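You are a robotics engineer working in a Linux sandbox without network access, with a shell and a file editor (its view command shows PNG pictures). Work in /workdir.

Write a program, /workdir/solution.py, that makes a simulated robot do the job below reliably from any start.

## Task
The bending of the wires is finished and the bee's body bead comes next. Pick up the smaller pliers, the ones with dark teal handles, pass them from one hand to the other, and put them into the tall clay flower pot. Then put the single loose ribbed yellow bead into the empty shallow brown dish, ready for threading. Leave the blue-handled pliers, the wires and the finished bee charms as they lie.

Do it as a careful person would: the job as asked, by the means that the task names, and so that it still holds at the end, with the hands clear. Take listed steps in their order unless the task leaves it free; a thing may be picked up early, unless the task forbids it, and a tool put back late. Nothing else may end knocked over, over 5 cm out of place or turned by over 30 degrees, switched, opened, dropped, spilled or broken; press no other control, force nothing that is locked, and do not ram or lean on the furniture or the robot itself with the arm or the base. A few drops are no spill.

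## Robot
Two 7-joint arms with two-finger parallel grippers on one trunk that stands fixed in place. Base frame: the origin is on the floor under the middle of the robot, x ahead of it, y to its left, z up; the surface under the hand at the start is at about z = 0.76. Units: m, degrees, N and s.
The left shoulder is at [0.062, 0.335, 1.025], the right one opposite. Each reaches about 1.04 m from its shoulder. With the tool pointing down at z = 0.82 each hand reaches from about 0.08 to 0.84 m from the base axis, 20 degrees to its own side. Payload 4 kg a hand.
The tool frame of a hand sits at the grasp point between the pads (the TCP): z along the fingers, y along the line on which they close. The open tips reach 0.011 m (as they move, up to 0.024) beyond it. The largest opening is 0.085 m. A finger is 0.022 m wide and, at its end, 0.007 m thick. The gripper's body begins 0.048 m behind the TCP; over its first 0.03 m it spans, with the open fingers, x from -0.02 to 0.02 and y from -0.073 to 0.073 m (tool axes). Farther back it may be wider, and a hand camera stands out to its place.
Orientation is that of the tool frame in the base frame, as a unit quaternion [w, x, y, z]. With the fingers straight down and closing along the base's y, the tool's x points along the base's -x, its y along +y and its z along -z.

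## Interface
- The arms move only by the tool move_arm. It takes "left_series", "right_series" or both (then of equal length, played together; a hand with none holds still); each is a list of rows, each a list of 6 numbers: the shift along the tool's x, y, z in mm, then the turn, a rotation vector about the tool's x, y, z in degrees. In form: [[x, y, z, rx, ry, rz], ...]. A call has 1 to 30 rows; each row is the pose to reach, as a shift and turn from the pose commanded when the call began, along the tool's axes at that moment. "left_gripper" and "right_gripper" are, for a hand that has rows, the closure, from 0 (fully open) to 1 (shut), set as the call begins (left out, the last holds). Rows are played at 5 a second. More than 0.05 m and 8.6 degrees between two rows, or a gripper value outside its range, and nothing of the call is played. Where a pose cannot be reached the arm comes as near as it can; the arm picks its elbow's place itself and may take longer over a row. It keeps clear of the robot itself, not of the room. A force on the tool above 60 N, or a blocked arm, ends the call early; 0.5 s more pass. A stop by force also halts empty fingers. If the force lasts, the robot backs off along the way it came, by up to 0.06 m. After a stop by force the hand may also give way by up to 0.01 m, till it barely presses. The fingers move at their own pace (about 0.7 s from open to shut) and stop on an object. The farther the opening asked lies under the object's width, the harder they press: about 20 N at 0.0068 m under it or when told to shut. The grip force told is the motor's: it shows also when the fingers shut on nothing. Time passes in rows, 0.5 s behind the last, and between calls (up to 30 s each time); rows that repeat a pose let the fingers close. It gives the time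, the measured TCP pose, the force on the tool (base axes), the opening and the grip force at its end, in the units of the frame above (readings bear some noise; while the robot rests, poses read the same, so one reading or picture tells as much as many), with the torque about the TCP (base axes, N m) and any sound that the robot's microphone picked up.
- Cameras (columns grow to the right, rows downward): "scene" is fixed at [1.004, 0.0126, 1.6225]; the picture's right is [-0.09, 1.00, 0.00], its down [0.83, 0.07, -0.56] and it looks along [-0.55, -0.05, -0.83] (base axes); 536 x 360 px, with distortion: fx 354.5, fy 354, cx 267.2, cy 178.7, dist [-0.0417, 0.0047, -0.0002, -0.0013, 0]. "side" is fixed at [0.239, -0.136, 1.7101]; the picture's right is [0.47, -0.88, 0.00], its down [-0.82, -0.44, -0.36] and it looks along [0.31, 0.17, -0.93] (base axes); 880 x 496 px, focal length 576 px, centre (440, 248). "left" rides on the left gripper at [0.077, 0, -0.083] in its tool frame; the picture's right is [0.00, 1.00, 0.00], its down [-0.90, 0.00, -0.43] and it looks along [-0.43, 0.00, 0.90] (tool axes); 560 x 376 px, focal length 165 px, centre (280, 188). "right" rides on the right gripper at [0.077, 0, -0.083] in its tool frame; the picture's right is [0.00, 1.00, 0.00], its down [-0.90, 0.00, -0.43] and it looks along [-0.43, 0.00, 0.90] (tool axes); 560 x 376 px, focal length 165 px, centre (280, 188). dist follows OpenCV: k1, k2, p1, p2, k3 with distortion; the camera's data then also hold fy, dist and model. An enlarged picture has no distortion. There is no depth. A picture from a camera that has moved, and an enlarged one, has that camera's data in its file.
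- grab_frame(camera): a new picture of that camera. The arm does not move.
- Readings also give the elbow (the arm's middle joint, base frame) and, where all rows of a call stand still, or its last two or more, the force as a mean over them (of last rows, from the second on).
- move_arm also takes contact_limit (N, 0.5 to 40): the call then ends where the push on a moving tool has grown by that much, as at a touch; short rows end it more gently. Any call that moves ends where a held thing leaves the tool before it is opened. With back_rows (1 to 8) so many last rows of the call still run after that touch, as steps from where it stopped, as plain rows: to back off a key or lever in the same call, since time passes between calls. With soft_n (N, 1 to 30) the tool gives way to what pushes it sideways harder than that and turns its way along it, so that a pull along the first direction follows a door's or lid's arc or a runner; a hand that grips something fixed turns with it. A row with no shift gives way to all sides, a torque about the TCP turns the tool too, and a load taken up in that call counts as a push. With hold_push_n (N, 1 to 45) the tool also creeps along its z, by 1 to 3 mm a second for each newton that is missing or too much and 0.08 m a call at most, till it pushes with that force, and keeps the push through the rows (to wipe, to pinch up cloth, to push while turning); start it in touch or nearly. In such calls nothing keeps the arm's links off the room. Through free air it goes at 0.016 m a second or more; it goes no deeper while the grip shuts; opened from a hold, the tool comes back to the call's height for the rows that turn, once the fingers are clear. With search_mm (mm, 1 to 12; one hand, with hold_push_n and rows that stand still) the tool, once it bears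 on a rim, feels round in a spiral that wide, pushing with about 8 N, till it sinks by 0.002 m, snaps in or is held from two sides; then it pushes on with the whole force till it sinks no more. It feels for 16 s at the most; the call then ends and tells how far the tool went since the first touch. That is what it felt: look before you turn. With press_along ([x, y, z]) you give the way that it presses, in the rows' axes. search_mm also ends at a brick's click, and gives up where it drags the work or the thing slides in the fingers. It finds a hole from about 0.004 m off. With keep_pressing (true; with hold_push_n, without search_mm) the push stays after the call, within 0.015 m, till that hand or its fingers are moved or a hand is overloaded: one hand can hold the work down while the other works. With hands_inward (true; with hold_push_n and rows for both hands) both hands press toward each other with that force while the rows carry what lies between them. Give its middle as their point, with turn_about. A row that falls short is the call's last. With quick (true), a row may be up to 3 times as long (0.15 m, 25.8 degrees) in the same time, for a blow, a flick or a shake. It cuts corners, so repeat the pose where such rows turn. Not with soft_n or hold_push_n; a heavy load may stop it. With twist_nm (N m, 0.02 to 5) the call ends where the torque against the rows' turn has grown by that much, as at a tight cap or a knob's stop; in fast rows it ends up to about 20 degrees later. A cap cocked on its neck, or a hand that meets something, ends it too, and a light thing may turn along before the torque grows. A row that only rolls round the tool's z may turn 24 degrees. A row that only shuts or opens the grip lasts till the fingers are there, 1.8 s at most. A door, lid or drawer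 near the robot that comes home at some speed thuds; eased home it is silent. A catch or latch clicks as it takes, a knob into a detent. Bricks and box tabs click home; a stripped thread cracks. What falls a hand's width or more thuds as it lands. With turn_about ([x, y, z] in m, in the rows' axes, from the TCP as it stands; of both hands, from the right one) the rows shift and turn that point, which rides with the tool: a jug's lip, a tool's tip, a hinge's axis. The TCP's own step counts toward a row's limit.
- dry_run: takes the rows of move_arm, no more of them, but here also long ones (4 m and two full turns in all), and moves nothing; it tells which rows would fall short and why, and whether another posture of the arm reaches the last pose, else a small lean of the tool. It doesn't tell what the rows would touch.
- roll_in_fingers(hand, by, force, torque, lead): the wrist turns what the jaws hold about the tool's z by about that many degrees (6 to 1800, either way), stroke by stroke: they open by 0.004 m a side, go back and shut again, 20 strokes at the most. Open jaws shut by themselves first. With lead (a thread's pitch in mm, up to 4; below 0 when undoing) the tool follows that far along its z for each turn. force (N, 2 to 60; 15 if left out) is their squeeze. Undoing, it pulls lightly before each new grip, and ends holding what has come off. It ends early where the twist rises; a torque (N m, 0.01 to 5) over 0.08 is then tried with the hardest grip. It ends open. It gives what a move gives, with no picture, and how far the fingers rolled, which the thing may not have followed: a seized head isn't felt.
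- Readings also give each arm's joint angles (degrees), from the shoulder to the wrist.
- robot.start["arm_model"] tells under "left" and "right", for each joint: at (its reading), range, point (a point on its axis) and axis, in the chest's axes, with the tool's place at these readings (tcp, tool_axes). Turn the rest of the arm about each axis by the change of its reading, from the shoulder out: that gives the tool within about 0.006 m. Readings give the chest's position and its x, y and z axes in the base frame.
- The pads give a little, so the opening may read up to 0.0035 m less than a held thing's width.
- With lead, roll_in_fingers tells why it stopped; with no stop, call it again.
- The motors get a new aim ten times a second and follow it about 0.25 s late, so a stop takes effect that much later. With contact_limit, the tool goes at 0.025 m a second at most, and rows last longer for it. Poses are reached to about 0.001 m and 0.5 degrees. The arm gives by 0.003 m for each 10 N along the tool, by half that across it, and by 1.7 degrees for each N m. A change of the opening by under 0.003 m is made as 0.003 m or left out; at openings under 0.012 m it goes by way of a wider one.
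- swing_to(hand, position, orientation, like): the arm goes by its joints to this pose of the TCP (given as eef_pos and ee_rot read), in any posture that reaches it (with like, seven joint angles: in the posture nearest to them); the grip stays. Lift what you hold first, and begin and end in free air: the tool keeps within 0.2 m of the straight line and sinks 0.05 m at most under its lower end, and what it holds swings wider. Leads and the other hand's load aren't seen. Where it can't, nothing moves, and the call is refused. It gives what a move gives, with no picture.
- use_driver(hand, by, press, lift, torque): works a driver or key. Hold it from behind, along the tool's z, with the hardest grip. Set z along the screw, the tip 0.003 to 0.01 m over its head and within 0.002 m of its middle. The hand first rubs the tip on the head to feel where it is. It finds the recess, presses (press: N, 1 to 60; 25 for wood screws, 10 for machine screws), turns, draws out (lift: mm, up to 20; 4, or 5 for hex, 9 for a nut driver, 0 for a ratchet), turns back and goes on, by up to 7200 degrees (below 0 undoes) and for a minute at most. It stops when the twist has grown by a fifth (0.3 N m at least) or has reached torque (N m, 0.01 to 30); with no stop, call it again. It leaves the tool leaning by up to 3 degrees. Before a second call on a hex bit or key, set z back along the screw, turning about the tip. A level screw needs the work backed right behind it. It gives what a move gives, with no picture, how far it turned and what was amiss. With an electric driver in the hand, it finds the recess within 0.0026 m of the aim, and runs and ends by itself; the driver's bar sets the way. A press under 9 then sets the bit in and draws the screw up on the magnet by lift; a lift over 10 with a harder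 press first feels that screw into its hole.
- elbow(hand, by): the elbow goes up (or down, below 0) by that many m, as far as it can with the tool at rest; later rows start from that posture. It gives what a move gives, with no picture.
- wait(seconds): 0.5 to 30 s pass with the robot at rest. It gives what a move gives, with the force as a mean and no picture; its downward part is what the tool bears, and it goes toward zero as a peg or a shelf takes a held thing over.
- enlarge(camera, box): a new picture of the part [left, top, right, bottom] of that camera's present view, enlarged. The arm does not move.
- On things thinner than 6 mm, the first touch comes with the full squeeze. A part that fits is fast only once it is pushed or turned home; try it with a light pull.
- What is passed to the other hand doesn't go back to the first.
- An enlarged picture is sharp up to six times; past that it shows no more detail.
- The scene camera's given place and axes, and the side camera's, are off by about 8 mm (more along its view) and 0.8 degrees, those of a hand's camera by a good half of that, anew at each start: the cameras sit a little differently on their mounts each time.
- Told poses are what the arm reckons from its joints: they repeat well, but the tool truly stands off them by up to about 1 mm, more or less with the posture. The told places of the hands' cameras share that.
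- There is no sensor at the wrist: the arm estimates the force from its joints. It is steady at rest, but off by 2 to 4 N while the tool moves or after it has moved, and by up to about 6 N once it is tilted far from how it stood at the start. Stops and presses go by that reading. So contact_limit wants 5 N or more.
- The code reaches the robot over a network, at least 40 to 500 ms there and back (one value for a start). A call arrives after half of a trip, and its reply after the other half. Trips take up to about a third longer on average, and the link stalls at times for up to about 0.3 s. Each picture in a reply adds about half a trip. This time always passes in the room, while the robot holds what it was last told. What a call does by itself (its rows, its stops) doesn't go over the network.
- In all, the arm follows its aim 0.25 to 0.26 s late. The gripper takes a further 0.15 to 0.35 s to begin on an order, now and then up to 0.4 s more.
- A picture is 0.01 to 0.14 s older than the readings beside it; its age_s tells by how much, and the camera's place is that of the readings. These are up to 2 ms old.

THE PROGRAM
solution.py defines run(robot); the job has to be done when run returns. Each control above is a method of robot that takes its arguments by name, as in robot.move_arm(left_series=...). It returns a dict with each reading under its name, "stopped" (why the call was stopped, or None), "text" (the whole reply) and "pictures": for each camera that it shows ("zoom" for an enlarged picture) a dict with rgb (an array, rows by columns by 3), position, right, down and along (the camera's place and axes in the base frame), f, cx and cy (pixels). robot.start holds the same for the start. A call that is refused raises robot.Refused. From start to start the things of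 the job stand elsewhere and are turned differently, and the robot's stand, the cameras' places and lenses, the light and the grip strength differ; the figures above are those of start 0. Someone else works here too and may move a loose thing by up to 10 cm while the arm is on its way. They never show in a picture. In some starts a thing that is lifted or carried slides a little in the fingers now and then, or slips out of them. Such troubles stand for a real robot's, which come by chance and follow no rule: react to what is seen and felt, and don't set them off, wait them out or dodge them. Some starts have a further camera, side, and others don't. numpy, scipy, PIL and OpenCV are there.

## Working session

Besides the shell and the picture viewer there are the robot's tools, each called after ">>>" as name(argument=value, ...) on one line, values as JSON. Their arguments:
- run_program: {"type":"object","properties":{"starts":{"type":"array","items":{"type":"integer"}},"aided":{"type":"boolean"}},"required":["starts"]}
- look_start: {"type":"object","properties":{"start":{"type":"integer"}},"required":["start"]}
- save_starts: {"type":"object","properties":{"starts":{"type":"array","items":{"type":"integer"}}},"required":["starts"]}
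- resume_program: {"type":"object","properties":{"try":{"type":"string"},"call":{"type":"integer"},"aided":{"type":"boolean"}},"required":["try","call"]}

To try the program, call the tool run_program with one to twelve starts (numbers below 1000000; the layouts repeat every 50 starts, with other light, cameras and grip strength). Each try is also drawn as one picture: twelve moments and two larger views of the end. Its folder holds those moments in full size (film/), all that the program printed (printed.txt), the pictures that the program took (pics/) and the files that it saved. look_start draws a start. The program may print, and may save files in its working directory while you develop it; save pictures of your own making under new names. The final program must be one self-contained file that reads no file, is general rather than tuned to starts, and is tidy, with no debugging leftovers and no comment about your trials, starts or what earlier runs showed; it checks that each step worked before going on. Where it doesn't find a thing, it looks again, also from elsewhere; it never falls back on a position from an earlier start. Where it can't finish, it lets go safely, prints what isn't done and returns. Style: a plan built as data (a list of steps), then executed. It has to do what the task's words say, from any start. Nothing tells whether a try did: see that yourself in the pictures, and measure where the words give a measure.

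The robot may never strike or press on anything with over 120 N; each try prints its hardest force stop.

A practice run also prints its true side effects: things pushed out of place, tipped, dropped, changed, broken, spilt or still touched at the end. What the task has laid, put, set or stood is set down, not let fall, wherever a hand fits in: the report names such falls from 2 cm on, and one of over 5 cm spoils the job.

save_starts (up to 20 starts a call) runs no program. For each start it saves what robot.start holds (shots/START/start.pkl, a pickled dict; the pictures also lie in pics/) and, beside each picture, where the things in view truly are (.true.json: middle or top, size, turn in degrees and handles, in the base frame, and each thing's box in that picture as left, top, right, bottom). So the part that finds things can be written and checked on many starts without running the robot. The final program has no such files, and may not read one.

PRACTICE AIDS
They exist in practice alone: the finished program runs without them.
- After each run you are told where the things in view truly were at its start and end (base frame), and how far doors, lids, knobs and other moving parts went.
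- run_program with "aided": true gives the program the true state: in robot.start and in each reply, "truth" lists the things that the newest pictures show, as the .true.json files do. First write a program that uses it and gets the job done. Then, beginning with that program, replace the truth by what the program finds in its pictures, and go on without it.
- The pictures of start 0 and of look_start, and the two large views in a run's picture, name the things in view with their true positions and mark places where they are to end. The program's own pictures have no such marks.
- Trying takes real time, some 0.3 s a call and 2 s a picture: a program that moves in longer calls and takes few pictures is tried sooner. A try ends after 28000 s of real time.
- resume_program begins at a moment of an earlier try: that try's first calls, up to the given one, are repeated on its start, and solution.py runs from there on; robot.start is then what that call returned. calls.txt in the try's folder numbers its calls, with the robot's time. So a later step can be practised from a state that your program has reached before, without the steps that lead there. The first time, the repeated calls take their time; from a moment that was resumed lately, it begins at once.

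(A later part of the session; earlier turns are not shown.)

```bash
cd /workdir && wc -l src/*.py && cat src/a_geometry.py src/b_view.py
```

```text
   96 src/a_geometry.py
  108 src/b_view.py
  148 src/c_find.py
  100 src/d_fit.py
  274 src/e_hand.py
  245 src/f_plan.py
  451 src/g_job.py
 1422 total
"""Pass the teal pliers from hand to hand into the flower pot, then put the loose bead into the dish."""
from collections import Counter, defaultdict, namedtuple
from contextlib import suppress
from itertools import product

import cv2
import numpy as np
from scipy.optimize import least_squares
from scipy.spatial.transform import Rotation

# ----------------------------------------------------------------------------- geometry (m, degrees)

TABLE = 0.76
UP = np.array([0.0, 0.0, 1.0])
WORK_AREA = (0.15, 1.15, -0.6, 0.6)  # x from, x to, y from, y to


def unit(v):
    v = np.asarray(v, float)
    return v / np.linalg.norm(v)


def wrap(angle):
    return (angle + 180.0) % 360.0 - 180.0


def azimuth(v):
    return float(np.degrees(np.arctan2(v[1], v[0])))


def level(angle):
    """The level unit vector at that azimuth."""
    return np.array([np.cos(np.radians(angle)), np.sin(np.radians(angle)), 0.0])


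def turn(vector):
    """The rotation matrix of a rotation vector in degrees."""
    return Rotation.from_rotvec(np.array(vector, float), degrees=True).as_matrix()


def turn_vector(matrix):
    return Rotation.from_matrix(matrix).as_rotvec(degrees=True)


def axes_from(z, x):
    """Axes with that z, and with x as near as may be to the one given."""
    z = unit(z)
    x = unit(x - z * np.dot(x, z))
    return np.column_stack([x, np.cross(z, x), z])


def flat_distance(a, b):
    return float(np.hypot(a[0] - b[0], a[1] - b[1]))


def ramp(value, low, high):
    return np.clip((value - low) / (high - low), 0.0, 1.0)


def floor_grid(area, step, z):
    x, y = np.meshgrid(np.arange(area[0], area[1], step), np.arange(area[2], area[3], step))
    return np.stack([x, y, np.full_like(x, z)], -1)


def area_round(point, half):
    return point[0] - half, point[0] + half, point[1] - half, point[1] + half


class Pose:
    """A place and the axes there; `a @ b` chains two poses."""

    def __init__(self, p, axes):
        self.p = np.array(p, float)
        self.axes = np.array(axes, float)
        self.x, self.y, self.z = self.axes.T

    def __matmul__(self, other):
        return Pose(self.place(other.p), self.axes @ other.axes)

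    def inverse(self):
        return Pose(-self.p @ self.axes, self.axes.T)

    def place(self, points):
        return self.p + np.asarray(points) @ self.axes.T

    def local(self, points):
        return (np.asarray(points) - self.p) @ self.axes

    def shifted(self, by):
        return Pose(self.p + by, self.axes)

    def apart(self, other):
        """Distance and angle to another pose."""
        return np.linalg.norm(self.p - other.p), np.linalg.norm(turn_vector(self.axes.T @ other.axes))


# ----------------------------------------------------------------------------- pictures

class View:
    """A picture with its camera, in colours relative to the table's."""

    def __init__(self, picture, white=None, mount_error=(0.0, 0.0, 0.0)):
        self.axes = np.array([picture["right"], picture["down"], picture["along"]], float)
        self.position = np.array(picture["position"], float) + np.asarray(mount_error) @ self.axes
        self.focal = np.array([picture["f"], picture.get("fy") or picture["f"]], float)
        self.centre = np.array([picture["cx"], picture["cy"]], float) - 0.5
        self.dist = picture.get("dist")
        self.rgb = np.asarray(picture["rgb"], np.float32)
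        self.size = np.array(self.rgb.shape[1::-1])
        self.white = self.table_colour() if white is None else white
        self.rgb = self.rgb / self.white
        self.colours = self.classify(cv2.GaussianBlur(self.rgb, (0, 0), 0.6))

    @staticmethod
    def classify(rgb):
        """How much each pixel looks like each material, from 0 to 1."""
        r, g, b = np.moveaxis(rgb, -1, 0)
        light = (r + g + b) / 3
        red = (r - g) / (r + g + 0.06)
        warm = (g - b) / (g + b + 0.06)
        tint = np.abs(red) + np.abs(warm)
        clay = ramp(red - 0.5 * warm, 0.115, 0.145)
        return {
            "light": light,
            "red": red,
            "warm": warm,
            "grey": ramp(tint, 0.14, 0.07) * ramp(light, 0.3, 0.45),
            "black": ramp(tint, 0.2, 0.1) * ramp(light, 0.42, 0.3),
            "pot": clay,
            "dish": ramp(red, 0.06, 0.11) * ramp(warm - red, 0.025, 0.0) * (1 - clay),
            "yellow": ramp(warm - 2 * np.abs(red), 0.04, 0.18) * ramp(g, 0.2, 0.3),
            "teal": ramp(-red, 0.04, 0.12) * ramp(np.abs(warm), 0.09, 0.055) * ramp(light, 0.7, 0.5),
        }

    def table_colour(self):
        samples = self.sample(self.rgb, floor_grid((0.45, 0.9, -0.3, 0.3), 0.01, TABLE)).reshape(-1, 3)
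        samples = samples[(samples.sum(1) > 250) & (samples.min(1) > 0.7 * samples.max(1))]
        return np.median(samples, 0) if len(samples) > 20 else np.full(3, 185.0, np.float32)

    def project(self, points):
        """Pixel places of points; those out of the field of view land far outside the picture."""
        local = (np.asarray(points) - self.position) @ self.axes.T
        xy = local[..., :2] / np.maximum(local[..., 2:], 1e-6)
        if self.dist is not None:
            k1, k2, p1, p2, k3 = self.dist
            xy = np.clip(xy, -2.0, 2.0)
            x, y = xy[..., 0], xy[..., 1]
            r2 = x * x + y * y
            near = np.minimum(r2, 1.5)
            gain = 1 + near * (k1 + near * (k2 + near * k3))
            xy = np.stack([x * gain + 2 * p1 * x * y + p2 * (r2 + 2 * x * x),
                           y * gain + p1 * (r2 + 2 * y * y) + 2 * p2 * x * y], -1)
        return np.clip(self.centre + self.focal * xy, -9999.0, 9999.0)

    def rays(self, pixels):
        """Unit rays through pixels of a picture that has no distortion."""
        xy = (np.asarray(pixels) - self.centre) / self.focal
        rays = np.column_stack([xy, np.ones(len(xy))]) @ self.axes
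        return rays / np.linalg.norm(rays, axis=1, keepdims=True)

    def sample(self, image, points, outside=0.0):
        """Values of an image, or of a named colour, where a 2-D array of points appears."""
        image = self.colours[image] if isinstance(image, str) else image
        pixels = self.project(points).astype(np.float32)
        return cv2.remap(image, pixels[..., 0], pixels[..., 1], cv2.INTER_LINEAR, borderValue=[outside] * 3)

    def pixel_size(self, point):
        return float((point - self.position) @ self.axes[2] / self.focal[0])


def pad_outline(opening):
    """Points just inside and just outside the finger pads' outline, in the tool frame."""
    inside, outside = [], []
    for side in (-1, 1):
        y = side * opening / 2
        edges = [([(x, y, 0.011) for x in np.linspace(-0.007, 0.007, 12)], (0, 0, 1)),
                 ([(-0.011, y, z) for z in np.linspace(-0.022, 0.006, 16)], (-1, 0, 0)),
                 ([(0.0098, y + side * t, 0.0095) for t in np.linspace(0.001, 0.005, 6)], (0.8, 0, 0.6))]
        for points, normal in edges:
            inside += points
            outside += [normal] * len(points)
    return np.array(inside), np.array(outside, float)


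def mount_error(view, tool, opening):
    """How far a hand's camera sits from its told place (camera axes), from where it sees the open pads."""
    points, normals = pad_outline(opening)
    points, normals = tool.place(points), normals @ tool.axes.T
    light = np.log(np.minimum(view.colours["light"], 0.8) + 0.1).astype(np.float32)

    def contrast(errors, margin):
        seen = points - (errors @ view.axes)[:, None]
        step = view.sample(light, seen + margin * normals) - view.sample(light, seen - margin * normals)
        return np.clip(step, -0.2, 1.5).mean(1) - 200.0 * (errors ** 2).sum(1)

    best = np.zeros(3)
    for span, step, margin in ((0.016, 0.0012, 0.002), (0.002, 0.0004, 0.001), (0.0006, 0.0002, 0.0007)):
        ticks = np.arange(-span, span + step / 2, step)
        errors = best + np.stack(np.meshgrid(ticks, ticks, ticks), -1).reshape(-1, 3)
        scores = contrast(errors, margin)
        best = errors[np.argmax(scores)]
    return best, float(scores.max())
```

```bash
cd /workdir && cat src/c_find.py src/d_fit.py
```

```text
# ----------------------------------------------------------------------------- finding things

# A thing as seen: its place, the azimuth of its long axis, and how well the picture fits (0 to 1).
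Sighting = namedtuple("Sighting", "p heading score")
# A round vessel: the name of its colour and its outer circles (height, radius), the rim first.
Vessel = namedtuple("Vessel", "colour circles")
POT = Vessel("pot", ((0.112, 0.061), (0.086, 0.058), (0.0, 0.040)))
DISH = Vessel("dish", ((0.021, 0.050), (0.0, 0.040)))
POT_RIM, POT_FLOOR, POT_MOUTH = TABLE + 0.112, TABLE + 0.007, 0.052
DISH_FLOOR, DISH_FLOOR_RADIUS = TABLE + 0.005, 0.036
BEAD_RADIUS, BEAD_HALF_LENGTH = 0.0055, 0.010

# The pliers' frame lies in the joint: x towards the nose, z across the flat side. Lines of the half
# on the +y side, with the pliers sprung open.
SPRUNG_OPEN = 22.6
HANDLE_LINE = np.array([(-22.8, 13.0), (-30, 17.8), (-40, 24.1), (-50, 29.0), (-55, 30.9), (-60, 32.0),
                        (-70, 32.7), (-79, 31.9)]) / 1000
METAL_LINE = np.array([(-20, 11.3), (-8, 4.5), (0, 0), (10, -4.5), (29, -8.3), (45, -9.7)]) / 1000
HANDLE_RADIUS = 0.0044
PLIERS_HEIGHT = TABLE + 0.005


def pliers_line(line, side, opening=SPRUNG_OPEN, count=40):
    """Evenly spaced points of one half's line, in the pliers' frame."""
    way = np.r_[0, np.cumsum(np.linalg.norm(np.diff(line, axis=0), axis=1))]
    at = np.linspace(0, way[-1], count)
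    points = np.column_stack([np.interp(at, way, line[:, 0]), np.interp(at, way, line[:, 1]), np.zeros(count)])
    return points @ turn(UP * (SPRUNG_OPEN - opening) / 2).T * [1, side, 1]


def both_halves(line, opening=SPRUNG_OPEN, count=40):
    return np.vstack([pliers_line(line, side, opening, count) for side in (1, -1)])


def pliers_body(opening=SPRUNG_OPEN):
    return np.vstack([both_halves(HANDLE_LINE, opening, 14), both_halves(METAL_LINE, opening, 14)])


def lying(sighting):
    return Pose(sighting.p, axes_from(UP, level(sighting.heading)))


def peaks(scores, radius, count):
    """Indices of the highest well-separated peaks of a 2-D array."""
    scores = scores.astype(np.float32)
    for _ in range(count):
        row, column = np.unravel_index(np.argmax(scores), scores.shape)
        if scores[row, column] <= 0:
            return
        yield row, column
        cv2.circle(scores, (int(column), int(row)), radius, 0.0, -1)


def outline_fit(view, vessel, centres, margin):
    """For each centre, the share of the vessel's outline that parts its colour from another."""
    normals = np.array([level(a) for a in range(0, 360, 12)])
    rim = TABLE + vessel.circles[0][0]
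    outline = None
    for height, radius in vessel.circles:
        circle = (centres + UP * height)[:, None] + radius * normals
        scale = (view.position[2] - rim) / (view.position[2] - TABLE - height)
        circle = view.position + (circle - view.position) * scale
        further = True if outline is None else ((circle - outline) * normals).sum(-1, keepdims=True) > 0
        outline = np.where(further, circle, circle if outline is None else outline)
    inside, outside = outline - margin * normals, outline + margin * normals
    shown = 1 - np.maximum(view.sample("black", inside, 1.0), view.sample("black", outside, 1.0))
    edge = view.sample(vessel.colour, inside) * (1 - view.sample(vessel.colour, outside))
    return (edge * shown).sum(1) / np.maximum(shown.sum(1), 0.7 * len(normals))


def find_vessel(view, area, vessel):
    grid = floor_grid(area, 0.007, TABLE)
    scores = outline_fit(view, vessel, grid.reshape(-1, 3), 0.006).reshape(grid.shape[:2])
    found = []
    for index in peaks(scores, 10, 3):
        near = floor_grid(area_round(grid[index], 0.01), 0.001, TABLE).reshape(-1, 3)
        fit = outline_fit(view, vessel, near, 0.005) + outline_fit(view, vessel, near, 0.002)
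        found.append(Sighting(near[fit > 0.97 * fit.max() - 1e-6].mean(0), 0.0, float(scores[index])))
    return found


def find_pot(view, area):
    return find_vessel(view, area, POT)


def find_dish(view, area):
    return find_vessel(view, area, DISH)


def find_pliers(view, area):
    """Pliers lying on the table, by their dark shape and the colour of their handles."""
    step, half, middle = 0.002, 42, np.array([-0.02, 0.0, 0.0])
    grid = floor_grid(area, step, PLIERS_HEIGHT)
    light = view.sample("light", grid)
    ground = cv2.morphologyEx(light, cv2.MORPH_CLOSE, cv2.getStructuringElement(cv2.MORPH_ELLIPSE, (13, 13)))
    dark = cv2.GaussianBlur(np.maximum(1 - (light + 0.1) / (ground + 0.1) - 0.1, 0), (0, 0), 1.0)
    dark = cv2.copyMakeBorder(dark, half, half, half, half, cv2.BORDER_CONSTANT)
    disc = cv2.circle(np.zeros((2 * half + 1,) * 2, np.float32), (half, half), half - 6, 1.0, -1)
    energy = np.sqrt(np.maximum(cv2.matchTemplate(dark * dark, disc, cv2.TM_CCORR), 0) + 1.0)
    headings, fits = np.arange(0, 360, 8), []
    for heading in headings:
        shape = np.zeros_like(disc)
        for line, shade in ((METAL_LINE, 0.6), (HANDLE_LINE, 1.0)):
            for x, y, _ in (both_halves(line) - middle) @ turn(UP * heading).T / step + half:
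                cv2.circle(shape, (int(x * 16), int(y * 16)), 30, shade, -1, shift=4)
        shape = cv2.GaussianBlur(shape, (0, 0), 1.0)
        shape -= disc * shape.sum() / disc.sum()
        fits.append(cv2.matchTemplate(dark, shape / np.linalg.norm(shape), cv2.TM_CCORR) / energy)
    fits, found = np.array(fits), []
    for row, column in peaks(fits.max(0), 25, 6):
        heading = float(headings[np.argmax(fits[:, row, column])])
        seen = Sighting(grid[row, column] - turn(UP * heading) @ middle, heading, 0.0)
        handles = lying(seen).place(both_halves(HANDLE_LINE))[None]
        red, warm = (float(np.median(view.sample(name, handles))) for name in ("red", "warm"))
        teal = ramp(-red, 0.0, 0.03) * ramp(warm - 0.4 * red, -0.04, -0.015)
        found.append(seen._replace(score=float(fits[:, row, column].max() * (0.3 + 0.7 * teal))))
    return found


def find_bead(view, area, height=TABLE + BEAD_RADIUS):
    """Yellow blobs of the bead's size; one with a black head at its end is a bee charm's body."""
    step = 0.001 if area[1] - area[0] > 0.4 else 0.0005
    grid = floor_grid(area, step, height)
    mask = (view.sample("yellow", grid) > 0.35).astype(np.uint8)
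    mask = cv2.morphologyEx(mask, cv2.MORPH_CLOSE, np.ones((5, 5), np.uint8))
    found = []
    for contour in cv2.findContours(mask, cv2.RETR_EXTERNAL, cv2.CHAIN_APPROX_SIMPLE)[0]:
        m = cv2.moments(cv2.convexHull(contour))
        if m["m00"] * step ** 2 < 3e-5:
            continue
        p = grid[0, 0] + np.array([m["m10"], m["m01"], 0.0]) / m["m00"] * step
        slope = (view.position - p)[:2] / (view.position - p)[2]
        spread = np.array([[m["mu20"], m["mu11"]], [m["mu11"], m["mu02"]]]) / m["m00"] * step ** 2
        values, vectors = np.linalg.eigh(4 * spread - np.outer(slope, slope) * BEAD_RADIUS ** 2)
        half_width, half_length = np.sqrt(np.maximum(values, 0))
        misfit = np.hypot(half_width - BEAD_RADIUS, half_length - BEAD_HALF_LENGTH)
        heading = azimuth(vectors[:, 1])
        blurred = view.pixel_size(p) > 0.0012
        ends = range(0, 360, 30) if blurred else (0, 180)
        spot = floor_grid(area_round(p, 0.0026), 0.0013, height).reshape(-1, 3)
        heads = view.sample("light", np.array([spot + 0.014 * level(heading + a) for a in ends]), 1.0).mean(1)
        ring = view.sample("light", np.array([[p + 0.028 * level(a) for a in range(0, 360, 15)]]), 1.0)
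        loose = ramp(heads.min() / max(np.median(ring), 0.05), 0.5, 0.7)
        size = ramp(misfit, 0.005 + 1.5 * view.pixel_size(p), 0.002)
        found.append(Sighting(p, heading, float(size * (0.2 + 0.8 * loose))))
    return found


def fit_pliers(views, guess, opening, slack, gate=0.03):
    """The pliers' pose that best explains the teal handles in the views, and the quality of the fit.

    slack: how far the guess may be off, along (m) and about (degrees) each of the pliers' axes.
    """
    line = both_halves(HANDLE_LINE, opening, 45)
    slack = np.asarray(slack, float)
    pivot = np.array([-0.03, 0.0, 0.0])

    def moved(change):
        axes = turn(change[3:] * slack[3:])
        return guess @ Pose(change[:3] * slack[:3] + pivot - axes @ pivot, axes)

    def ray_gaps(view, rays, points):
        offsets = points - view.position
        return np.sqrt(np.maximum((offsets ** 2).sum(1) - (rays @ offsets.T) ** 2, 0).min(1))

    evidence = []
    for view in views:
        teal = cv2.morphologyEx((view.colours["teal"] > 0.4).astype(np.uint8), cv2.MORPH_OPEN, np.ones((2, 2)))
        pixels = np.argwhere(teal)[:, ::-1]
        rays = view.rays(pixels[::max(len(pixels) // 3000, 1)])
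        rays = rays[ray_gaps(view, rays, guess.place(line)) < gate]
        if len(rays) < 40:
            continue
        covered = cv2.dilate(teal, np.ones((3, 3))) | (view.colours["black"] > 0.5)
        free = cv2.distanceTransform(1 - covered, cv2.DIST_L2, 5) * view.pixel_size(guess.p)
        evidence.append((view, rays[::max(len(rays) // 250, 1)], free))
    if not evidence:
        return guess, 0.0

    def misses(change):
        """How far teal pixels lie from the handles, and the handles from pixels that could be or hide them."""
        points = moved(change).place(line)
        return [(np.maximum(ray_gaps(view, rays, points) - 0.7 * HANDLE_RADIUS, 0), view.sample(free, points[None])[0])
                for view, rays, free in evidence]

    def residuals(change, scale):
        gaps = np.concatenate([part for pair in misses(change) for part in pair]) / scale
        return np.r_[np.sqrt(np.log1p(gaps ** 2)), change]

    def slopes(change, scale):
        steps = np.diag(np.r_[[0.0002] * 3, [0.3] * 3] / slack)
        return np.column_stack([(residuals(change + s, scale) - residuals(change - s, scale)) / (2 * s.max())
                                for s in steps])

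    change = np.zeros(6)
    for scale in (0.006, 0.002):
        change = least_squares(residuals, change, slopes, args=(scale,), max_nfev=30).x
    stray, bare = (np.concatenate(part) for part in zip(*misses(change)))
    points = moved(change).place(line)[None]
    seen = np.max([view.sample(cv2.dilate(view.colours["teal"], np.ones((7, 7))), points)[0]
                   for view, _, _ in evidence], 0)
    return moved(change), float(min(np.mean(stray < 0.004), np.mean(bare < 0.002), 2 * np.mean(seen > 0.4)))


class Room:
    """How far each place on the table is from the nearest thing that a picture shows there."""

    STEP = 0.001

    def __init__(self, view, area, leave_out=(), radius=0.0, hidden_is_free=False):
        self.grid = floor_grid(area, self.STEP, TABLE + 0.002)
        dark = cv2.morphologyEx((view.colours["light"] < 0.45).astype(np.uint8), cv2.MORPH_CLOSE, np.ones((7, 7)))
        parts = cv2.connectedComponents(dark)[1]
        gripper = cv2.dilate((np.isin(parts, parts[-1]) & (dark > 0)).astype(np.float32), np.ones((9, 9)))
        hidden = cv2.dilate(view.sample(gripper, self.grid, 1.0), np.ones((9, 9))) > 0
        light = np.log(view.sample("light", self.grid, 1.0) + 0.1)
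        soft = cv2.GaussianBlur(light, (0, 0), 1.5)
        edges = np.hypot(*np.gradient(soft)) > 0.045
        tinted = cv2.GaussianBlur(view.sample("grey", self.grid, 1.0), (0, 0), 1.0) < 0.4
        taken = ((edges | tinted | self.wires(light)) & ~hidden).astype(np.uint8)
        for point in leave_out:
            column, row = np.round((point - self.grid[0, 0])[:2] / self.STEP)
            cv2.circle(taken, (int(column), int(row)), int(radius / self.STEP), 0, -1)
        _, parts, stats, _ = cv2.connectedComponentsWithStats(taken)
        taken = (taken > 0) & (stats[:, 2:4].max(1) >= 9)[parts]
        if not hidden_is_free:
            taken |= hidden
        self.distance = np.minimum(cv2.distanceTransform((~taken).astype(np.uint8), cv2.DIST_L2, 5) * self.STEP, 0.2)
        self.beyond = 0.2 if hidden_is_free else 0.0

    @staticmethod
    def wires(light):
        """Thin dark lines that run on for some centimetres."""
        groove = cv2.GaussianBlur(light, (0, 0), 2.0) - light
        strength = np.zeros_like(groove)
        for angle in range(0, 180, 10):
            x, y, _ = level(angle) * 12 * 16
            stroke = cv2.line(np.zeros((27, 27), np.uint8), (int(208 - x), int(208 - y)), (int(208 + x), int(208 + y)),
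                              255, 1, cv2.LINE_AA, 4).astype(np.float32)
            strength = np.maximum(strength, cv2.filter2D(groove, -1, stroke / stroke.sum()))
        return strength > 0.05

    def at(self, points):
        cells = np.round((np.asarray(points) - self.grid[0, 0])[..., 1::-1] / self.STEP).astype(int)
        inside = np.clip(cells, 0, np.array(self.distance.shape) - 1)
        return np.where((cells == inside).all(-1), self.distance[inside[..., 0], inside[..., 1]], self.beyond)
```

```bash
cd /workdir && cat src/e_hand.py src/f_plan.py
```

```text
# ----------------------------------------------------------------------------- the hands

FULLY_OPEN = 0.085
TIP_REACH, PAD_HALF_WIDTH = 0.0237, 0.011  # of nearly shut fingers, from the TCP
TOOL_LENGTH, ARM_REACH = 0.3095, 0.724  # wrist to TCP; shoulder to wrist with the elbow a little bent
UPPER_ARM, FOREARM = 0.421, 0.314
FINGERS_DOWN = np.diag([1.0, -1.0, -1.0])
CRUISE = POT_RIM + 0.04  # hands and loads cross the table above this height
REST_POSTURE = [0.0, 20.0, 0.0, 85.0, 0.0, 75.0, 0.0]


class Setback(Exception):
    """A step did not work out."""


def hand_balls(opening):
    """Balls (x, y, z, radius) that cover a hand, in the tool frame; the first four are its pads."""
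    y = opening / 2
    pairs = [(0, y + 0.004, 0.014, 0.012), (0, y + 0.006, -0.004, 0.013), (0, y + 0.016, -0.028, 0.02),
             (0, 0.046 + y / 5, -0.068, 0.024), (0.058, 0.025, -0.15, 0.028)]
    singles = [(0, 0, -0.07, 0.026), (-0.042, 0, -0.099, 0.027), (0.079, 0, -0.097, 0.026)]
    singles += [(0, 0, z, 0.045) for z in np.arange(-0.125, -0.32, -0.045)]
    return np.array([(x, side * y, z, r) for x, y, z, r in pairs for side in (1, -1)] + singles)


def pointing(heading, pitch=0.0):
    """Tool axes with the camera towards the heading and the fingers swung that way from straight down."""
    return turn(UP * heading) @ turn([0, -pitch, 0]) @ FINGERS_DOWN


class Hand:
    """One arm with its gripper and camera."""

    def __init__(self, rig, name):
        self.rig, self.name = rig, name
        self.side = 1.0 if name == "left" else -1.0
        start = rig.robot.start
        self.shoulder = np.array(start["chest position"]) + start["arm_model"][name]["point"][1]
        self.home = Pose([0.45, self.side * 0.42, 1.07], pointing(0.0, 10.0))
        self.reach = ARM_REACH
        self.asked_opening = FULLY_OPEN
        self.load = np.zeros((0, 3))  # points of what it holds, in the tool frame
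        view = View(start["pictures"][name])
        self.lens = view
        self.mount = self.pose.inverse() @ Pose(view.position, view.axes.T)
        self.mount_error = mount_error(view, self.pose, self.opening)[0]

    @property
    def pose(self):
        w, x, y, z = self.rig.readings[self.name + "_ee_rot"]
        return Pose(self.rig.readings[self.name + "_eef_pos"], Rotation.from_quat([x, y, z, w]).as_matrix())

    @property
    def opening(self):
        return self.rig.readings[self.name + "_opening"]

    @property
    def holds(self):
        """The fingers were told to shut and something keeps them apart."""
        return self.asked_opening == 0 and 0.004 < self.opening < 0.03

    # Seeing

    def pixels(self, points):
        local = (self.pose @ self.mount).local(points) - self.mount_error
        return self.lens.centre + self.lens.focal * local[..., :2] / np.maximum(local[..., 2:], 0.01)

    def sees(self, point):
        """The point is in the part of the picture that the fingers leave free."""
        column, row = self.pixels(point) / self.lens.size
        return 0.03 < column < 0.97 and 0.03 < row < 0.62

    def look(self, points=None):
        """A picture of the hand's camera, enlarged on the points if any are given."""
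        if points is None:
            picture = self.rig.robot.grab_frame(camera=self.name)["pictures"][self.name]
        else:
            pixels = self.pixels(points)
            low, high, size = pixels.min(0), pixels.max(0), self.lens.size
            half = size * np.clip(((high - low) / size).max(), 1 / 6, 0.95) / 2
            middle = np.clip((low + high) / 2, half, size - half)
            box = [int(v) for v in (*(middle - half), *(middle + half))]
            picture = self.rig.robot.enlarge(camera=self.name, box=box)["pictures"]["zoom"]
        return View(picture, self.lens.white, self.mount_error)

    def look_round(self, point, half):
        return self.look(point + half * np.array([level(a) for a in range(0, 360, 45)]))

    def calibrate(self):
        points = self.pose.place(pad_outline(self.opening + 0.03)[0])
        error, contrast = mount_error(self.look(points), self.pose, self.opening)
        if contrast > 0.3:
            self.mount_error = self.mount_error + error

    # Reach

    def outward(self, point):
        return azimuth(point - self.shoulder)

    def stretch(self, pose):
        return np.linalg.norm(pose.p - TOOL_LENGTH * pose.z - self.shoulder)

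    def wrist_bend(self, pose):
        """The angle between forearm and tool with the elbow up; a straight wrist turns awkwardly."""
        wrist, stretch = pose.p - TOOL_LENGTH * pose.z - self.shoulder, self.stretch(pose)
        inner = np.arccos(np.clip((stretch ** 2 + FOREARM ** 2 - UPPER_ARM ** 2) / (2 * stretch * FOREARM), -1, 1))
        slope = np.arcsin(wrist[2] / stretch) - inner
        forearm = np.cos(slope) * level(azimuth(wrist)) + np.sin(slope) * UP
        return float(np.degrees(np.arccos(np.clip(forearm @ pose.z, -1, 1))))

    def lean_and_twist(self, pose):
        """The tool's turn away from straight down, and the camera's heading counted from straight outward."""
        axis = np.cross(-UP, pose.z)
        lean = axis / max(np.linalg.norm(axis), 1e-9) * np.degrees(np.arccos(np.clip(-pose.z[2], -1, 1)))
        return lean, wrap(azimuth(turn(-lean) @ pose.x) - self.outward(pose.p))

    def reaches(self, pose):
        return 0.3 < self.stretch(pose) < self.reach and abs(self.lean_and_twist(pose)[1]) < 125

    def drawn_in(self, pose):
        """The pose, moved level towards the shoulder as far as it takes to reach it."""
        wrist = pose.p - TOOL_LENGTH * pose.z - self.shoulder
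        excess = np.hypot(*wrist[:2]) - np.sqrt(max((ARM_REACH + 0.002) ** 2 - wrist[2] ** 2, 0.01))
        return pose.shifted(-max(excess, 0.0) * level(azimuth(wrist)))

    def lowest(self, pose):
        """Height of the lowest part of the hand or of its load."""
        balls = hand_balls(self.opening)
        return np.r_[pose.place(balls[:, :3])[:, 2] - balls[:, 3], pose.place(self.load)[:, 2] - 0.005].min()

    # Moving

    def way(self, start, goal, step):
        """Poses from start to goal; the camera never swings past the shoulder, where the wrist has its stop."""
        (lean_a, twist_a), (lean_b, twist_b) = self.lean_and_twist(start), self.lean_and_twist(goal)
        heading_a, heading_b = twist_a + self.outward(start.p), twist_b + self.outward(goal.p)
        if start.apart(goal)[1] < 20:
            heading_b = heading_a + wrap(heading_b - heading_a)
        angle = np.linalg.norm(lean_b - lean_a) + abs(heading_b - heading_a)
        count = int(max(np.linalg.norm(goal.p - start.p) / step, angle / min(7.5, 220 * step))) + 1
        return [Pose(start.p + t * (goal.p - start.p),
                     turn(lean_a + t * (lean_b - lean_a)) @ pointing(heading_a + t * (heading_b - heading_a)))
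                for t in np.arange(1, count + 1) / count]

    def play(self, rows, opening=None, **options):
        if opening is not None:
            self.asked_opening = opening
            options[self.name + "_gripper"] = float(np.clip(1 - opening / FULLY_OPEN, 0, 1))
        held = self.holds and opening is None
        reply = self.rig.call("move_arm", **{self.name + "_series": rows}, **options)
        if held and reply["stopped"]:
            self.rig.call("wait", seconds=0.7)
        return reply["stopped"]

    def follow(self, poses, opening=None, **options):
        """Go through the poses; tells whether something stopped the hand."""
        poses, held = list(poses), self.holds and opening is None
        while poses:
            here, rows, last = self.pose.inverse(), [], self.pose
            while poses and len(rows) < 30 and self.pose.apart(poses[0])[1] < 160:
                gap, angle = last.apart(poses[0])
                if gap > 0.048 or angle > 8.4:
                    poses[:1] = self.way(last, poses[0], 0.03)
                last = poses.pop(0)
                row = here @ last
                rows.append([float(v) for v in (*(row.p * 1000), *turn_vector(row.axes))])
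            stopped = self.play(rows, opening, **options)
            opening = None
            if held and not self.holds:
                raise Setback("it slipped out of the %s hand" % self.name)
            if stopped or self.pose.apart(last)[0] > 0.02:
                return bool(stopped)
        return False

    def is_at(self, goal):
        gap, angle = self.pose.apart(goal)
        return gap < 0.007 and angle < 3

    def check_at(self, goal):
        if not self.is_at(goal):
            if self.stretch(goal) > self.reach - 0.01:
                self.reach -= 0.006
            raise Setback("the %s hand fell short of its aim by %.0f mm" % (self.name, self.pose.apart(goal)[0] * 1000))

    def go(self, goal, opening=None, step=0.03):
        """Straight to a pose, through free air."""
        self.follow(self.way(self.pose, goal, step), opening)
        self.check_at(goal)

    def feel_to(self, goal, force=7.0):
        """Slowly towards a pose; tells whether the hand met something first."""
        return self.follow(self.way(self.pose, goal, 0.004), contact_limit=force)

    def raised(self, pose):
        return self.drawn_in(pose.shifted(UP * max(CRUISE - self.lowest(pose), 0.0)))

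    def rise(self):
        if self.lowest(self.pose) < CRUISE - 0.01:
            self.follow(self.way(self.pose, self.raised(self.pose), 0.03))

    def back_off(self, distance):
        self.follow(self.way(self.pose, self.pose.shifted(-distance * self.pose.z), 0.025))

    def travel(self, goal, opening=None):
        """Up, across and down to a pose."""
        step = 0.03 if self.holds else 0.04
        if opening is not None:
            self.rise()
        for _ in range(2):
            first, last = self.raised(self.pose), self.raised(goal)
            poses = self.way(self.pose, first, step) + [self.raised(pose) for pose in self.way(first, last, step)]
            blocked = self.follow(poses + self.way(last, goal, 0.025), opening)
            if blocked or self.is_at(goal):
                break
            if self.holds:
                self.rig.call("elbow", hand=self.name, by=0.2)
            else:
                self.unwind()
        self.check_at(goal)

    def park(self):
        if not self.is_at(self.home):
            self.rise()
            self.follow(self.way(self.pose, self.home, 0.04), FULLY_OPEN)
        if not self.is_at(self.home):
            self.swing_home()

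    def unwind(self):
        """Swing to the home pose in a relaxed posture of the arm."""
        self.rise()
        self.follow(self.way(self.pose, self.home, 0.04))
        self.swing_home()

    def swing_home(self):
        x, y, z, w = Rotation.from_matrix(self.home.axes).as_quat()
        try:
            self.rig.call("swing_to", hand=self.name, position=self.home.p.tolist(),
                          orientation=[float(v) for v in (w, x, y, z)], like=REST_POSTURE)
        except self.rig.robot.Refused:
            self.follow(self.way(self.pose, self.home, 0.04))

    def set_fingers(self, opening):
        """Open or shut on the spot, and wait till the fingers have come to rest."""
        self.play([[0.0] * 6] * 5, opening)
        for _ in range(3):
            squeezing = self.rig.readings[self.name + "_finger_force"] > 6
            if squeezing if opening == 0 else abs(self.opening - opening) < 0.004:
                break
            self.rig.call("wait", seconds=0.5)
        if opening > 0:
            self.load = np.zeros((0, 3))


class Rig:
    """The robot: its latest readings, its hands and its fixed cameras."""

    def __init__(self, robot):
        self.robot = robot
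        self.readings = robot.start
        self.hands = self.left, self.right = Hand(self, "left"), Hand(self, "right")
        self.first_views = {name: View(robot.start["pictures"][name])
                            for name in ("scene", "side") if name in robot.start["pictures"]}

    def call(self, control, **arguments):
        self.readings = getattr(self.robot, control)(**arguments)
        return self.readings

    def other(self, hand):
        return self.right if hand is self.left else self.left

    def fixed_view(self, name):
        return View(self.robot.grab_frame(camera=name)["pictures"][name], self.first_views[name].white)


# ----------------------------------------------------------------------------- choosing poses

# A place to grip a lying thing, in its own frame: the point, the azimuth of the part that goes between
# the pads, that part's width, and how much worse than the best site it is.
Site = namedtuple("Site", "point along width cost")
JOINT = Site(np.zeros(3), 0.0, 0.0145, 0.0)
HANDLE_MIDDLES = [Site(np.array([-0.038, side * 0.023, 0]), -side * 29.0, 0.0096, 1.0) for side in (1, -1)]
HANDLE_ENDS = [Site(np.array([-0.066, side * 0.0325, 0]), -side * 4.0, 0.0096, 2.0) for side in (1, -1)]
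BEAD_SITES = [Site(np.zeros(3), 0.0, 0.0105, 0.0), Site(np.zeros(3), 90.0, 0.0195, 2.0)]
BEAD_BODY = np.array([(x, 0.0, 0.0) for x in (-0.005, 0.0, 0.005)])

# A way to grip. skew: how far the thing has to turn to lie square between the pads; lean: how far the
# fingers point along the thing's x; held: the thing's pose in the tool frame once it is gripped.
Grasp = namedtuple("Grasp", "hand site pose pitch opening skew lean held cost")
Obstacle = namedtuple("Obstacle", "centre radius top")
# What a grip has to mind: obstacles, the room on the table (or None), and tool poses that did not work.
Setting = namedtuple("Setting", "obstacles room failed")
PITCHES = [0, 6, -6, 12, -12, 18, -18, 22, -24, 26, -30, 30, 34, 38, 42, 46, 50, 54]
NEAR_AREA = (0.35, 0.9, -0.5, 0.5)  # where things may be laid down
ENTRY = 0.14  # length of the straight way into the pot


def cheapest(options):
    return min(options, key=lambda option: option[-1], default=None)


def obstacle_gap(pose, opening, obstacles):
    """The least distance from a hand to the obstacles, each taken as an upright cylinder."""
    balls = hand_balls(opening)
    centres, gap = pose.place(balls[:, :3]), 1.0
    for centre, radius, top in obstacles:
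        beside, above = np.hypot(*(centres - centre)[:, :2].T) - radius, centres[:, 2] - top
        gap = min(gap, (np.hypot(np.maximum(beside, 0), np.maximum(above, 0)) - balls[:, 3]).min())
    return gap


def hands_gap(pose, opening, other_pose, other_opening):
    a, b = hand_balls(opening), hand_balls(other_opening)
    apart = np.linalg.norm(pose.place(a[:, :3])[:, None] - other_pose.place(b[:, :3]), axis=-1)
    return (apart - a[:, 3:] - b[:, 3]).min()


def strain(hand, pose):
    """How awkward a pose is for an arm; infinite where it is out of reach."""
    if not hand.reaches(pose):
        return np.inf
    lean, twist = hand.lean_and_twist(pose)
    return ((np.linalg.norm(lean) / 45) ** 2 + (twist / 95) ** 4 + ramp(hand.stretch(pose), 0.70, ARM_REACH)
            + 1.5 * ramp(hand.wrist_bend(pose), 35, 10))


def fingertips_at(point, heading, pitch, floor):
    """The tool pose with the shut fingertips just clear of the floor and their low part centred on the point."""
    slant, low_side, depth = np.radians(max(abs(pitch), 0.01)), (-1 if pitch >= 0 else 1), 0.004
    chord = min(depth / np.tan(slant), 2 * PAD_HALF_WIDTH * np.cos(slant)) - depth * np.tan(slant)
    corner = np.array([point[0], point[1], floor + 0.0012 * np.cos(2 * slant)]) + low_side * chord / 2 * level(heading)
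    axes = pointing(heading, pitch)
    return Pose(corner - axes @ [low_side * PAD_HALF_WIDTH, 0, TIP_REACH], axes)


def footprint(point, heading, opening):
    """Points on the table under the two fingers."""
    spots = [(x, side * (opening / 2 + y), 0) for x in (-0.011, -0.005, 0, 0.005, 0.011)
             for y in (0, 0.008) for side in (1, -1)]
    return Pose(point, turn(UP * heading)).place(spots)


def grasps(hand, place, body, sites, skews, setting):
    """All the ways for a hand to grip a thing that lies at the place."""
    points, (obstacles, room, failed) = place.place(body), setting
    for site, skew, flip in product(sites, skews, (0, 180)):
        point, heading = place.place(site.point), azimuth(place.x) + site.along + skew + flip
        if abs(wrap(heading - hand.outward(point))) > 120:
            continue
        for opening in site.width + np.array([0.02, 0.028, 0.036]):
            feet = footprint(point, heading, opening)
            if np.linalg.norm((feet[:, None] - points)[..., :2], axis=-1).min() > 0.0115:
                break
        else:
            continue
        squared = Pose(point, turn(UP * skew)) @ Pose(place.p - point, place.axes)
        cost = site.cost + (skew / 15) ** 2
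        if room is not None:
            cost += 4 * ramp(room.at(feet).min(), 0.006, 0.0)
            cost += 3 * abs(skew) / 20 * ramp(room.at(squared.place(body)).min(), 0.007, 0.002)
        for pitch in PITCHES:
            pose = fingertips_at(point, heading, pitch, TABLE)
            gap = obstacle_gap(pose, opening, obstacles) if hand.stretch(pose) < hand.reach else 0.0
            effort = strain(hand, pose) if gap > 0.004 else np.inf
            if effort < np.inf:
                effort += sum(3.0 for gone, angle in map(pose.apart, failed) if gone < 0.012 and angle < 15)
                lean = float(np.degrees(np.arcsin(pose.z @ squared.x)))
                yield Grasp(hand, site, pose, pitch, opening, skew, lean, pose.inverse() @ squared,
                            cost + effort + 4 * ramp(gap, 0.03, 0.004))


def passing_grasp(hand, pliers, setting):
    """A grip on the joint, which shuts the pliers and leaves their handles free for the other hand."""
    found = grasps(hand, pliers, pliers_body(), [JOINT], range(-12, 13, 4), setting)
    return cheapest(grasp for grasp in found if -40.5 < grasp.lean < 22.5)


def potting_grasp(hand, pliers, setting):
    """A slanting grip on a handle's end, with which the pliers can be stood in the pot."""
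    found = grasps(hand, pliers, pliers_body(), HANDLE_ENDS, range(-12, 13, 4), setting)
    return cheapest(grasp for grasp in found if grasp.lean > 36)


def fetching_grasp(hand, pliers, setting):
    """Any grip that lifts the pliers."""
    sites = [JOINT] + HANDLE_MIDDLES + HANDLE_ENDS
    return cheapest(grasps(hand, pliers, pliers_body(), sites, range(-42, 43, 6), setting))


def bead_grasp(hand, bead, setting):
    return cheapest(grasps(hand, bead, BEAD_BODY, BEAD_SITES, range(-40, 41, 8), setting))


def handier_place(hand, gripped_at, held, next_grasp, obstacles, room, blocked):
    """The tool pose that lays the gripped pliers on a free spot from which next_grasp can take them."""
    was = gripped_at @ held
    spots = floor_grid(NEAR_AREA, 0.025, was.p[2]).reshape(-1, 3)
    body, options = np.vstack([pliers_body(), footprint(np.zeros(3), 0.0, 0.05)]), []
    for angle in range(-165, 181, 15):
        axes = turn(UP * angle) @ was.axes
        clear = room.at(spots[:, None] + body @ axes.T).min(1)
        for spot, space in zip(spots[clear > 0.015], clear[clear > 0.015]):
            cost = (abs(angle) / 60 + flat_distance(spot, was.p) / 0.15 + 4 * ramp(space, 0.05, 0.015)
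                    + 3 * ramp(flat_distance(spot, hand.shoulder), 0.62, 0.8))
            options.append((Pose(spot, axes), cost))
    fitting = []
    for place, cost in sorted(options, key=lambda option: option[-1]):
        tool = place @ held.inverse()
        if (strain(hand, tool) < 5 and obstacle_gap(tool, 0.05, obstacles) > 0.03
                and all(flat_distance(tool.p, p) > 0.08 for p in blocked)):
            again = next_grasp(hand, place, Setting(obstacles, None, ()))
            if again is not None and again.skew == 0 and again.cost < again.site.cost + 3:
                fitting.append((tool, cost + strain(hand, tool) + again.cost))
            if len(fitting) == 12:
                break
    return cheapest(fitting)[0] if fitting else None


def resting(hand, room):
    """The tool pose that rests a load, as flat as may be, on a free spot."""
    spots = floor_grid(NEAR_AREA, 0.02, TABLE).reshape(-1, 3)
    spot = max(spots, key=lambda p: min(room.at(p), 0.12) - 0.3 * abs(flat_distance(p, hand.shoulder) - 0.6))
    poses = [Pose(spot, pointing(hand.outward(spot), pitch)) for pitch in range(-20, 61, 10)]
    poses = [pose.shifted(UP * (TABLE - hand.lowest(pose))) for pose in poses]
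    return min(poses, key=lambda pose: pose.place(hand.load)[:, 2].max() + 0.001 * min(strain(hand, pose), 99))


def springing(side):
    """How the shut pliers' frame turns when they spring open with the handle on that side held fast."""
    return Pose(np.zeros(3), turn(UP * side * SPRUNG_OPEN / 2))


def handle_grip(side):
    """The pose, in the shut pliers' frame, of a tool that pinches the end of one handle from behind."""
    return springing(side) @ Pose([-0.085, side * 0.031, 0], axes_from([1, 0, 0], [0, side, 0]))


def meeting(giver, taker, held, obstacles):
    """Where the giver holds the pliers out, and on which side of them the taker grips."""
    start, options = (giver.pose @ held).p, []

    def spot_cost(spot):
        way = start + np.linspace(0, 1, 12)[:, None] * (spot - start)
        nearest = min(np.hypot(*(way - centre)[:, :2].T).min() - radius for centre, radius, _ in obstacles)
        beside = min(flat_distance(spot, centre) - radius for centre, radius, _ in obstacles)
        return 2 * ramp(nearest, 0.1, 0.0) + 4 * ramp(beside, 0.16, 0.0) + flat_distance(spot, (0.55, -0.05 * taker.side)) / 0.15

    for spot in sorted(floor_grid((0.45, 0.71, -0.2, 0.21), 0.05, 0.935).reshape(-1, 3), key=spot_cost)[:6]:
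        for heading, slope in product(range(-140, -39, 20), range(15, 61, 15)):
            nose = turn(UP * heading * taker.side) @ turn([0, slope, 0])
            pliers = Pose(spot, nose)
            tool = pliers @ held.inverse()
            cost = spot_cost(spot) + strain(giver, tool)
            for side in (1, -1) if cost < np.inf else ():
                grip = pliers @ handle_grip(side)
                gap = min(hands_gap(tool, 0.04, grip, 0.04), obstacle_gap(tool, 0.04, obstacles),
                          obstacle_gap(grip, 0.04, obstacles))
                total = cost + strain(taker, grip) + strain(taker, vantage(pliers, side)) + 5 * ramp(gap, 0.03, 0.0)
                if total < np.inf:
                    options.append((tool, side, total))
    return cheapest(options)


def vantage(pliers, side):
    """Where the taker stands to see the flat side of the handles."""
    return (pliers @ handle_grip(side)).shifted(-0.13 * pliers.x + 0.07 * pliers.z)


def pot_room(points, pot):
    """How far points are from the inner wall of the pot; those above its rim are free."""
    wall = np.interp(points[..., 2], [POT_FLOOR, POT_RIM, POT_RIM + 0.02], [0.033, POT_MOUTH, POT_MOUTH + 0.02])
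    return wall - np.linalg.norm((points - pot)[..., :2], axis=-1)


def standing(hand, held, pot):
    """The tool pose that stands the pliers on their nose in the pot."""
    body, balls, options = pliers_body(), hand_balls(0.026), []
    shifts = floor_grid((-0.03, 0.031, -0.03, 0.031), 0.004, 0.0).reshape(-1, 3)
    for heading, lean, towards in product(range(0, 360, 15), (10, 17, 24), range(0, 360, 45)):
        axes = turn(UP * heading) @ turn(level(towards) * lean) @ turn([0, 90, 0])
        points = body @ axes.T
        origin = np.array([pot[0], pot[1], POT_FLOOR + 0.001 - points[:, 2].min()])
        tool = Pose(origin, axes) @ held.inverse()
        if not hand.reaches(tool):
            continue
        centres = tool.place(balls[:, :3]) + shifts[:, None]
        to_rim = np.hypot(np.linalg.norm((centres - pot)[..., :2], axis=-1) - 0.0565,
                          np.maximum(centres[..., 2] - POT_RIM + 0.004, 0)) - 0.005 - balls[:, 3]
        margins = np.minimum(pot_room(origin + points + shifts[:, None], pot).min(1) - HANDLE_RADIUS, to_rim.min(1))
        tool = tool.shifted(shifts[np.argmax(margins)])
        cost = strain(hand, tool) + strain(hand, tool.shifted(-ENTRY * axes[:, 0])) + 1.5 * axes[0, 2] ** 2
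        cost += hand.pose.apart(tool)[1] / 40
        if margins.max() > 0.002 and cost < np.inf:
            options.append((tool, cost - margins.max() / 0.003))
    return cheapest(options)


def lookout(hand, point, axes=None):
    """A pose above all things with the fingers pointing at the point; as upright as may be if no axes are given."""
    for axes in [pointing(hand.outward(point), pitch) for pitch in range(0, 41, 5)] if axes is None else [axes]:
        pose = Pose(point + axes[:, 2] * (CRUISE + 0.035 - point[2]) / axes[2, 2], axes)
        if hand.stretch(pose) < 0.7:
            break
    return hand.drawn_in(pose)


def laying(hand, held, dish, obstacles):
    """The tool pose that lays the bead in the middle of the dish."""
    options = []
    for twist, pitch in product(range(-100, 101, 20), PITCHES):
        tool = fingertips_at(dish, hand.outward(dish) + twist, pitch, DISH_FLOOR)
        bead = tool @ held
        tool = tool.shifted(UP * max(DISH_FLOOR + BEAD_RADIUS - bead.place(BEAD_BODY)[:, 2].min(), 0.0))
        gap = obstacle_gap(tool, 0.035, obstacles)
        cost = strain(hand, tool) + 4 * ramp(gap, 0.04, 0.004) + 4 * bead.x[2] ** 2
        if gap > 0.004 and cost < np.inf:
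            options.append((tool, cost))
    return cheapest(options)
```

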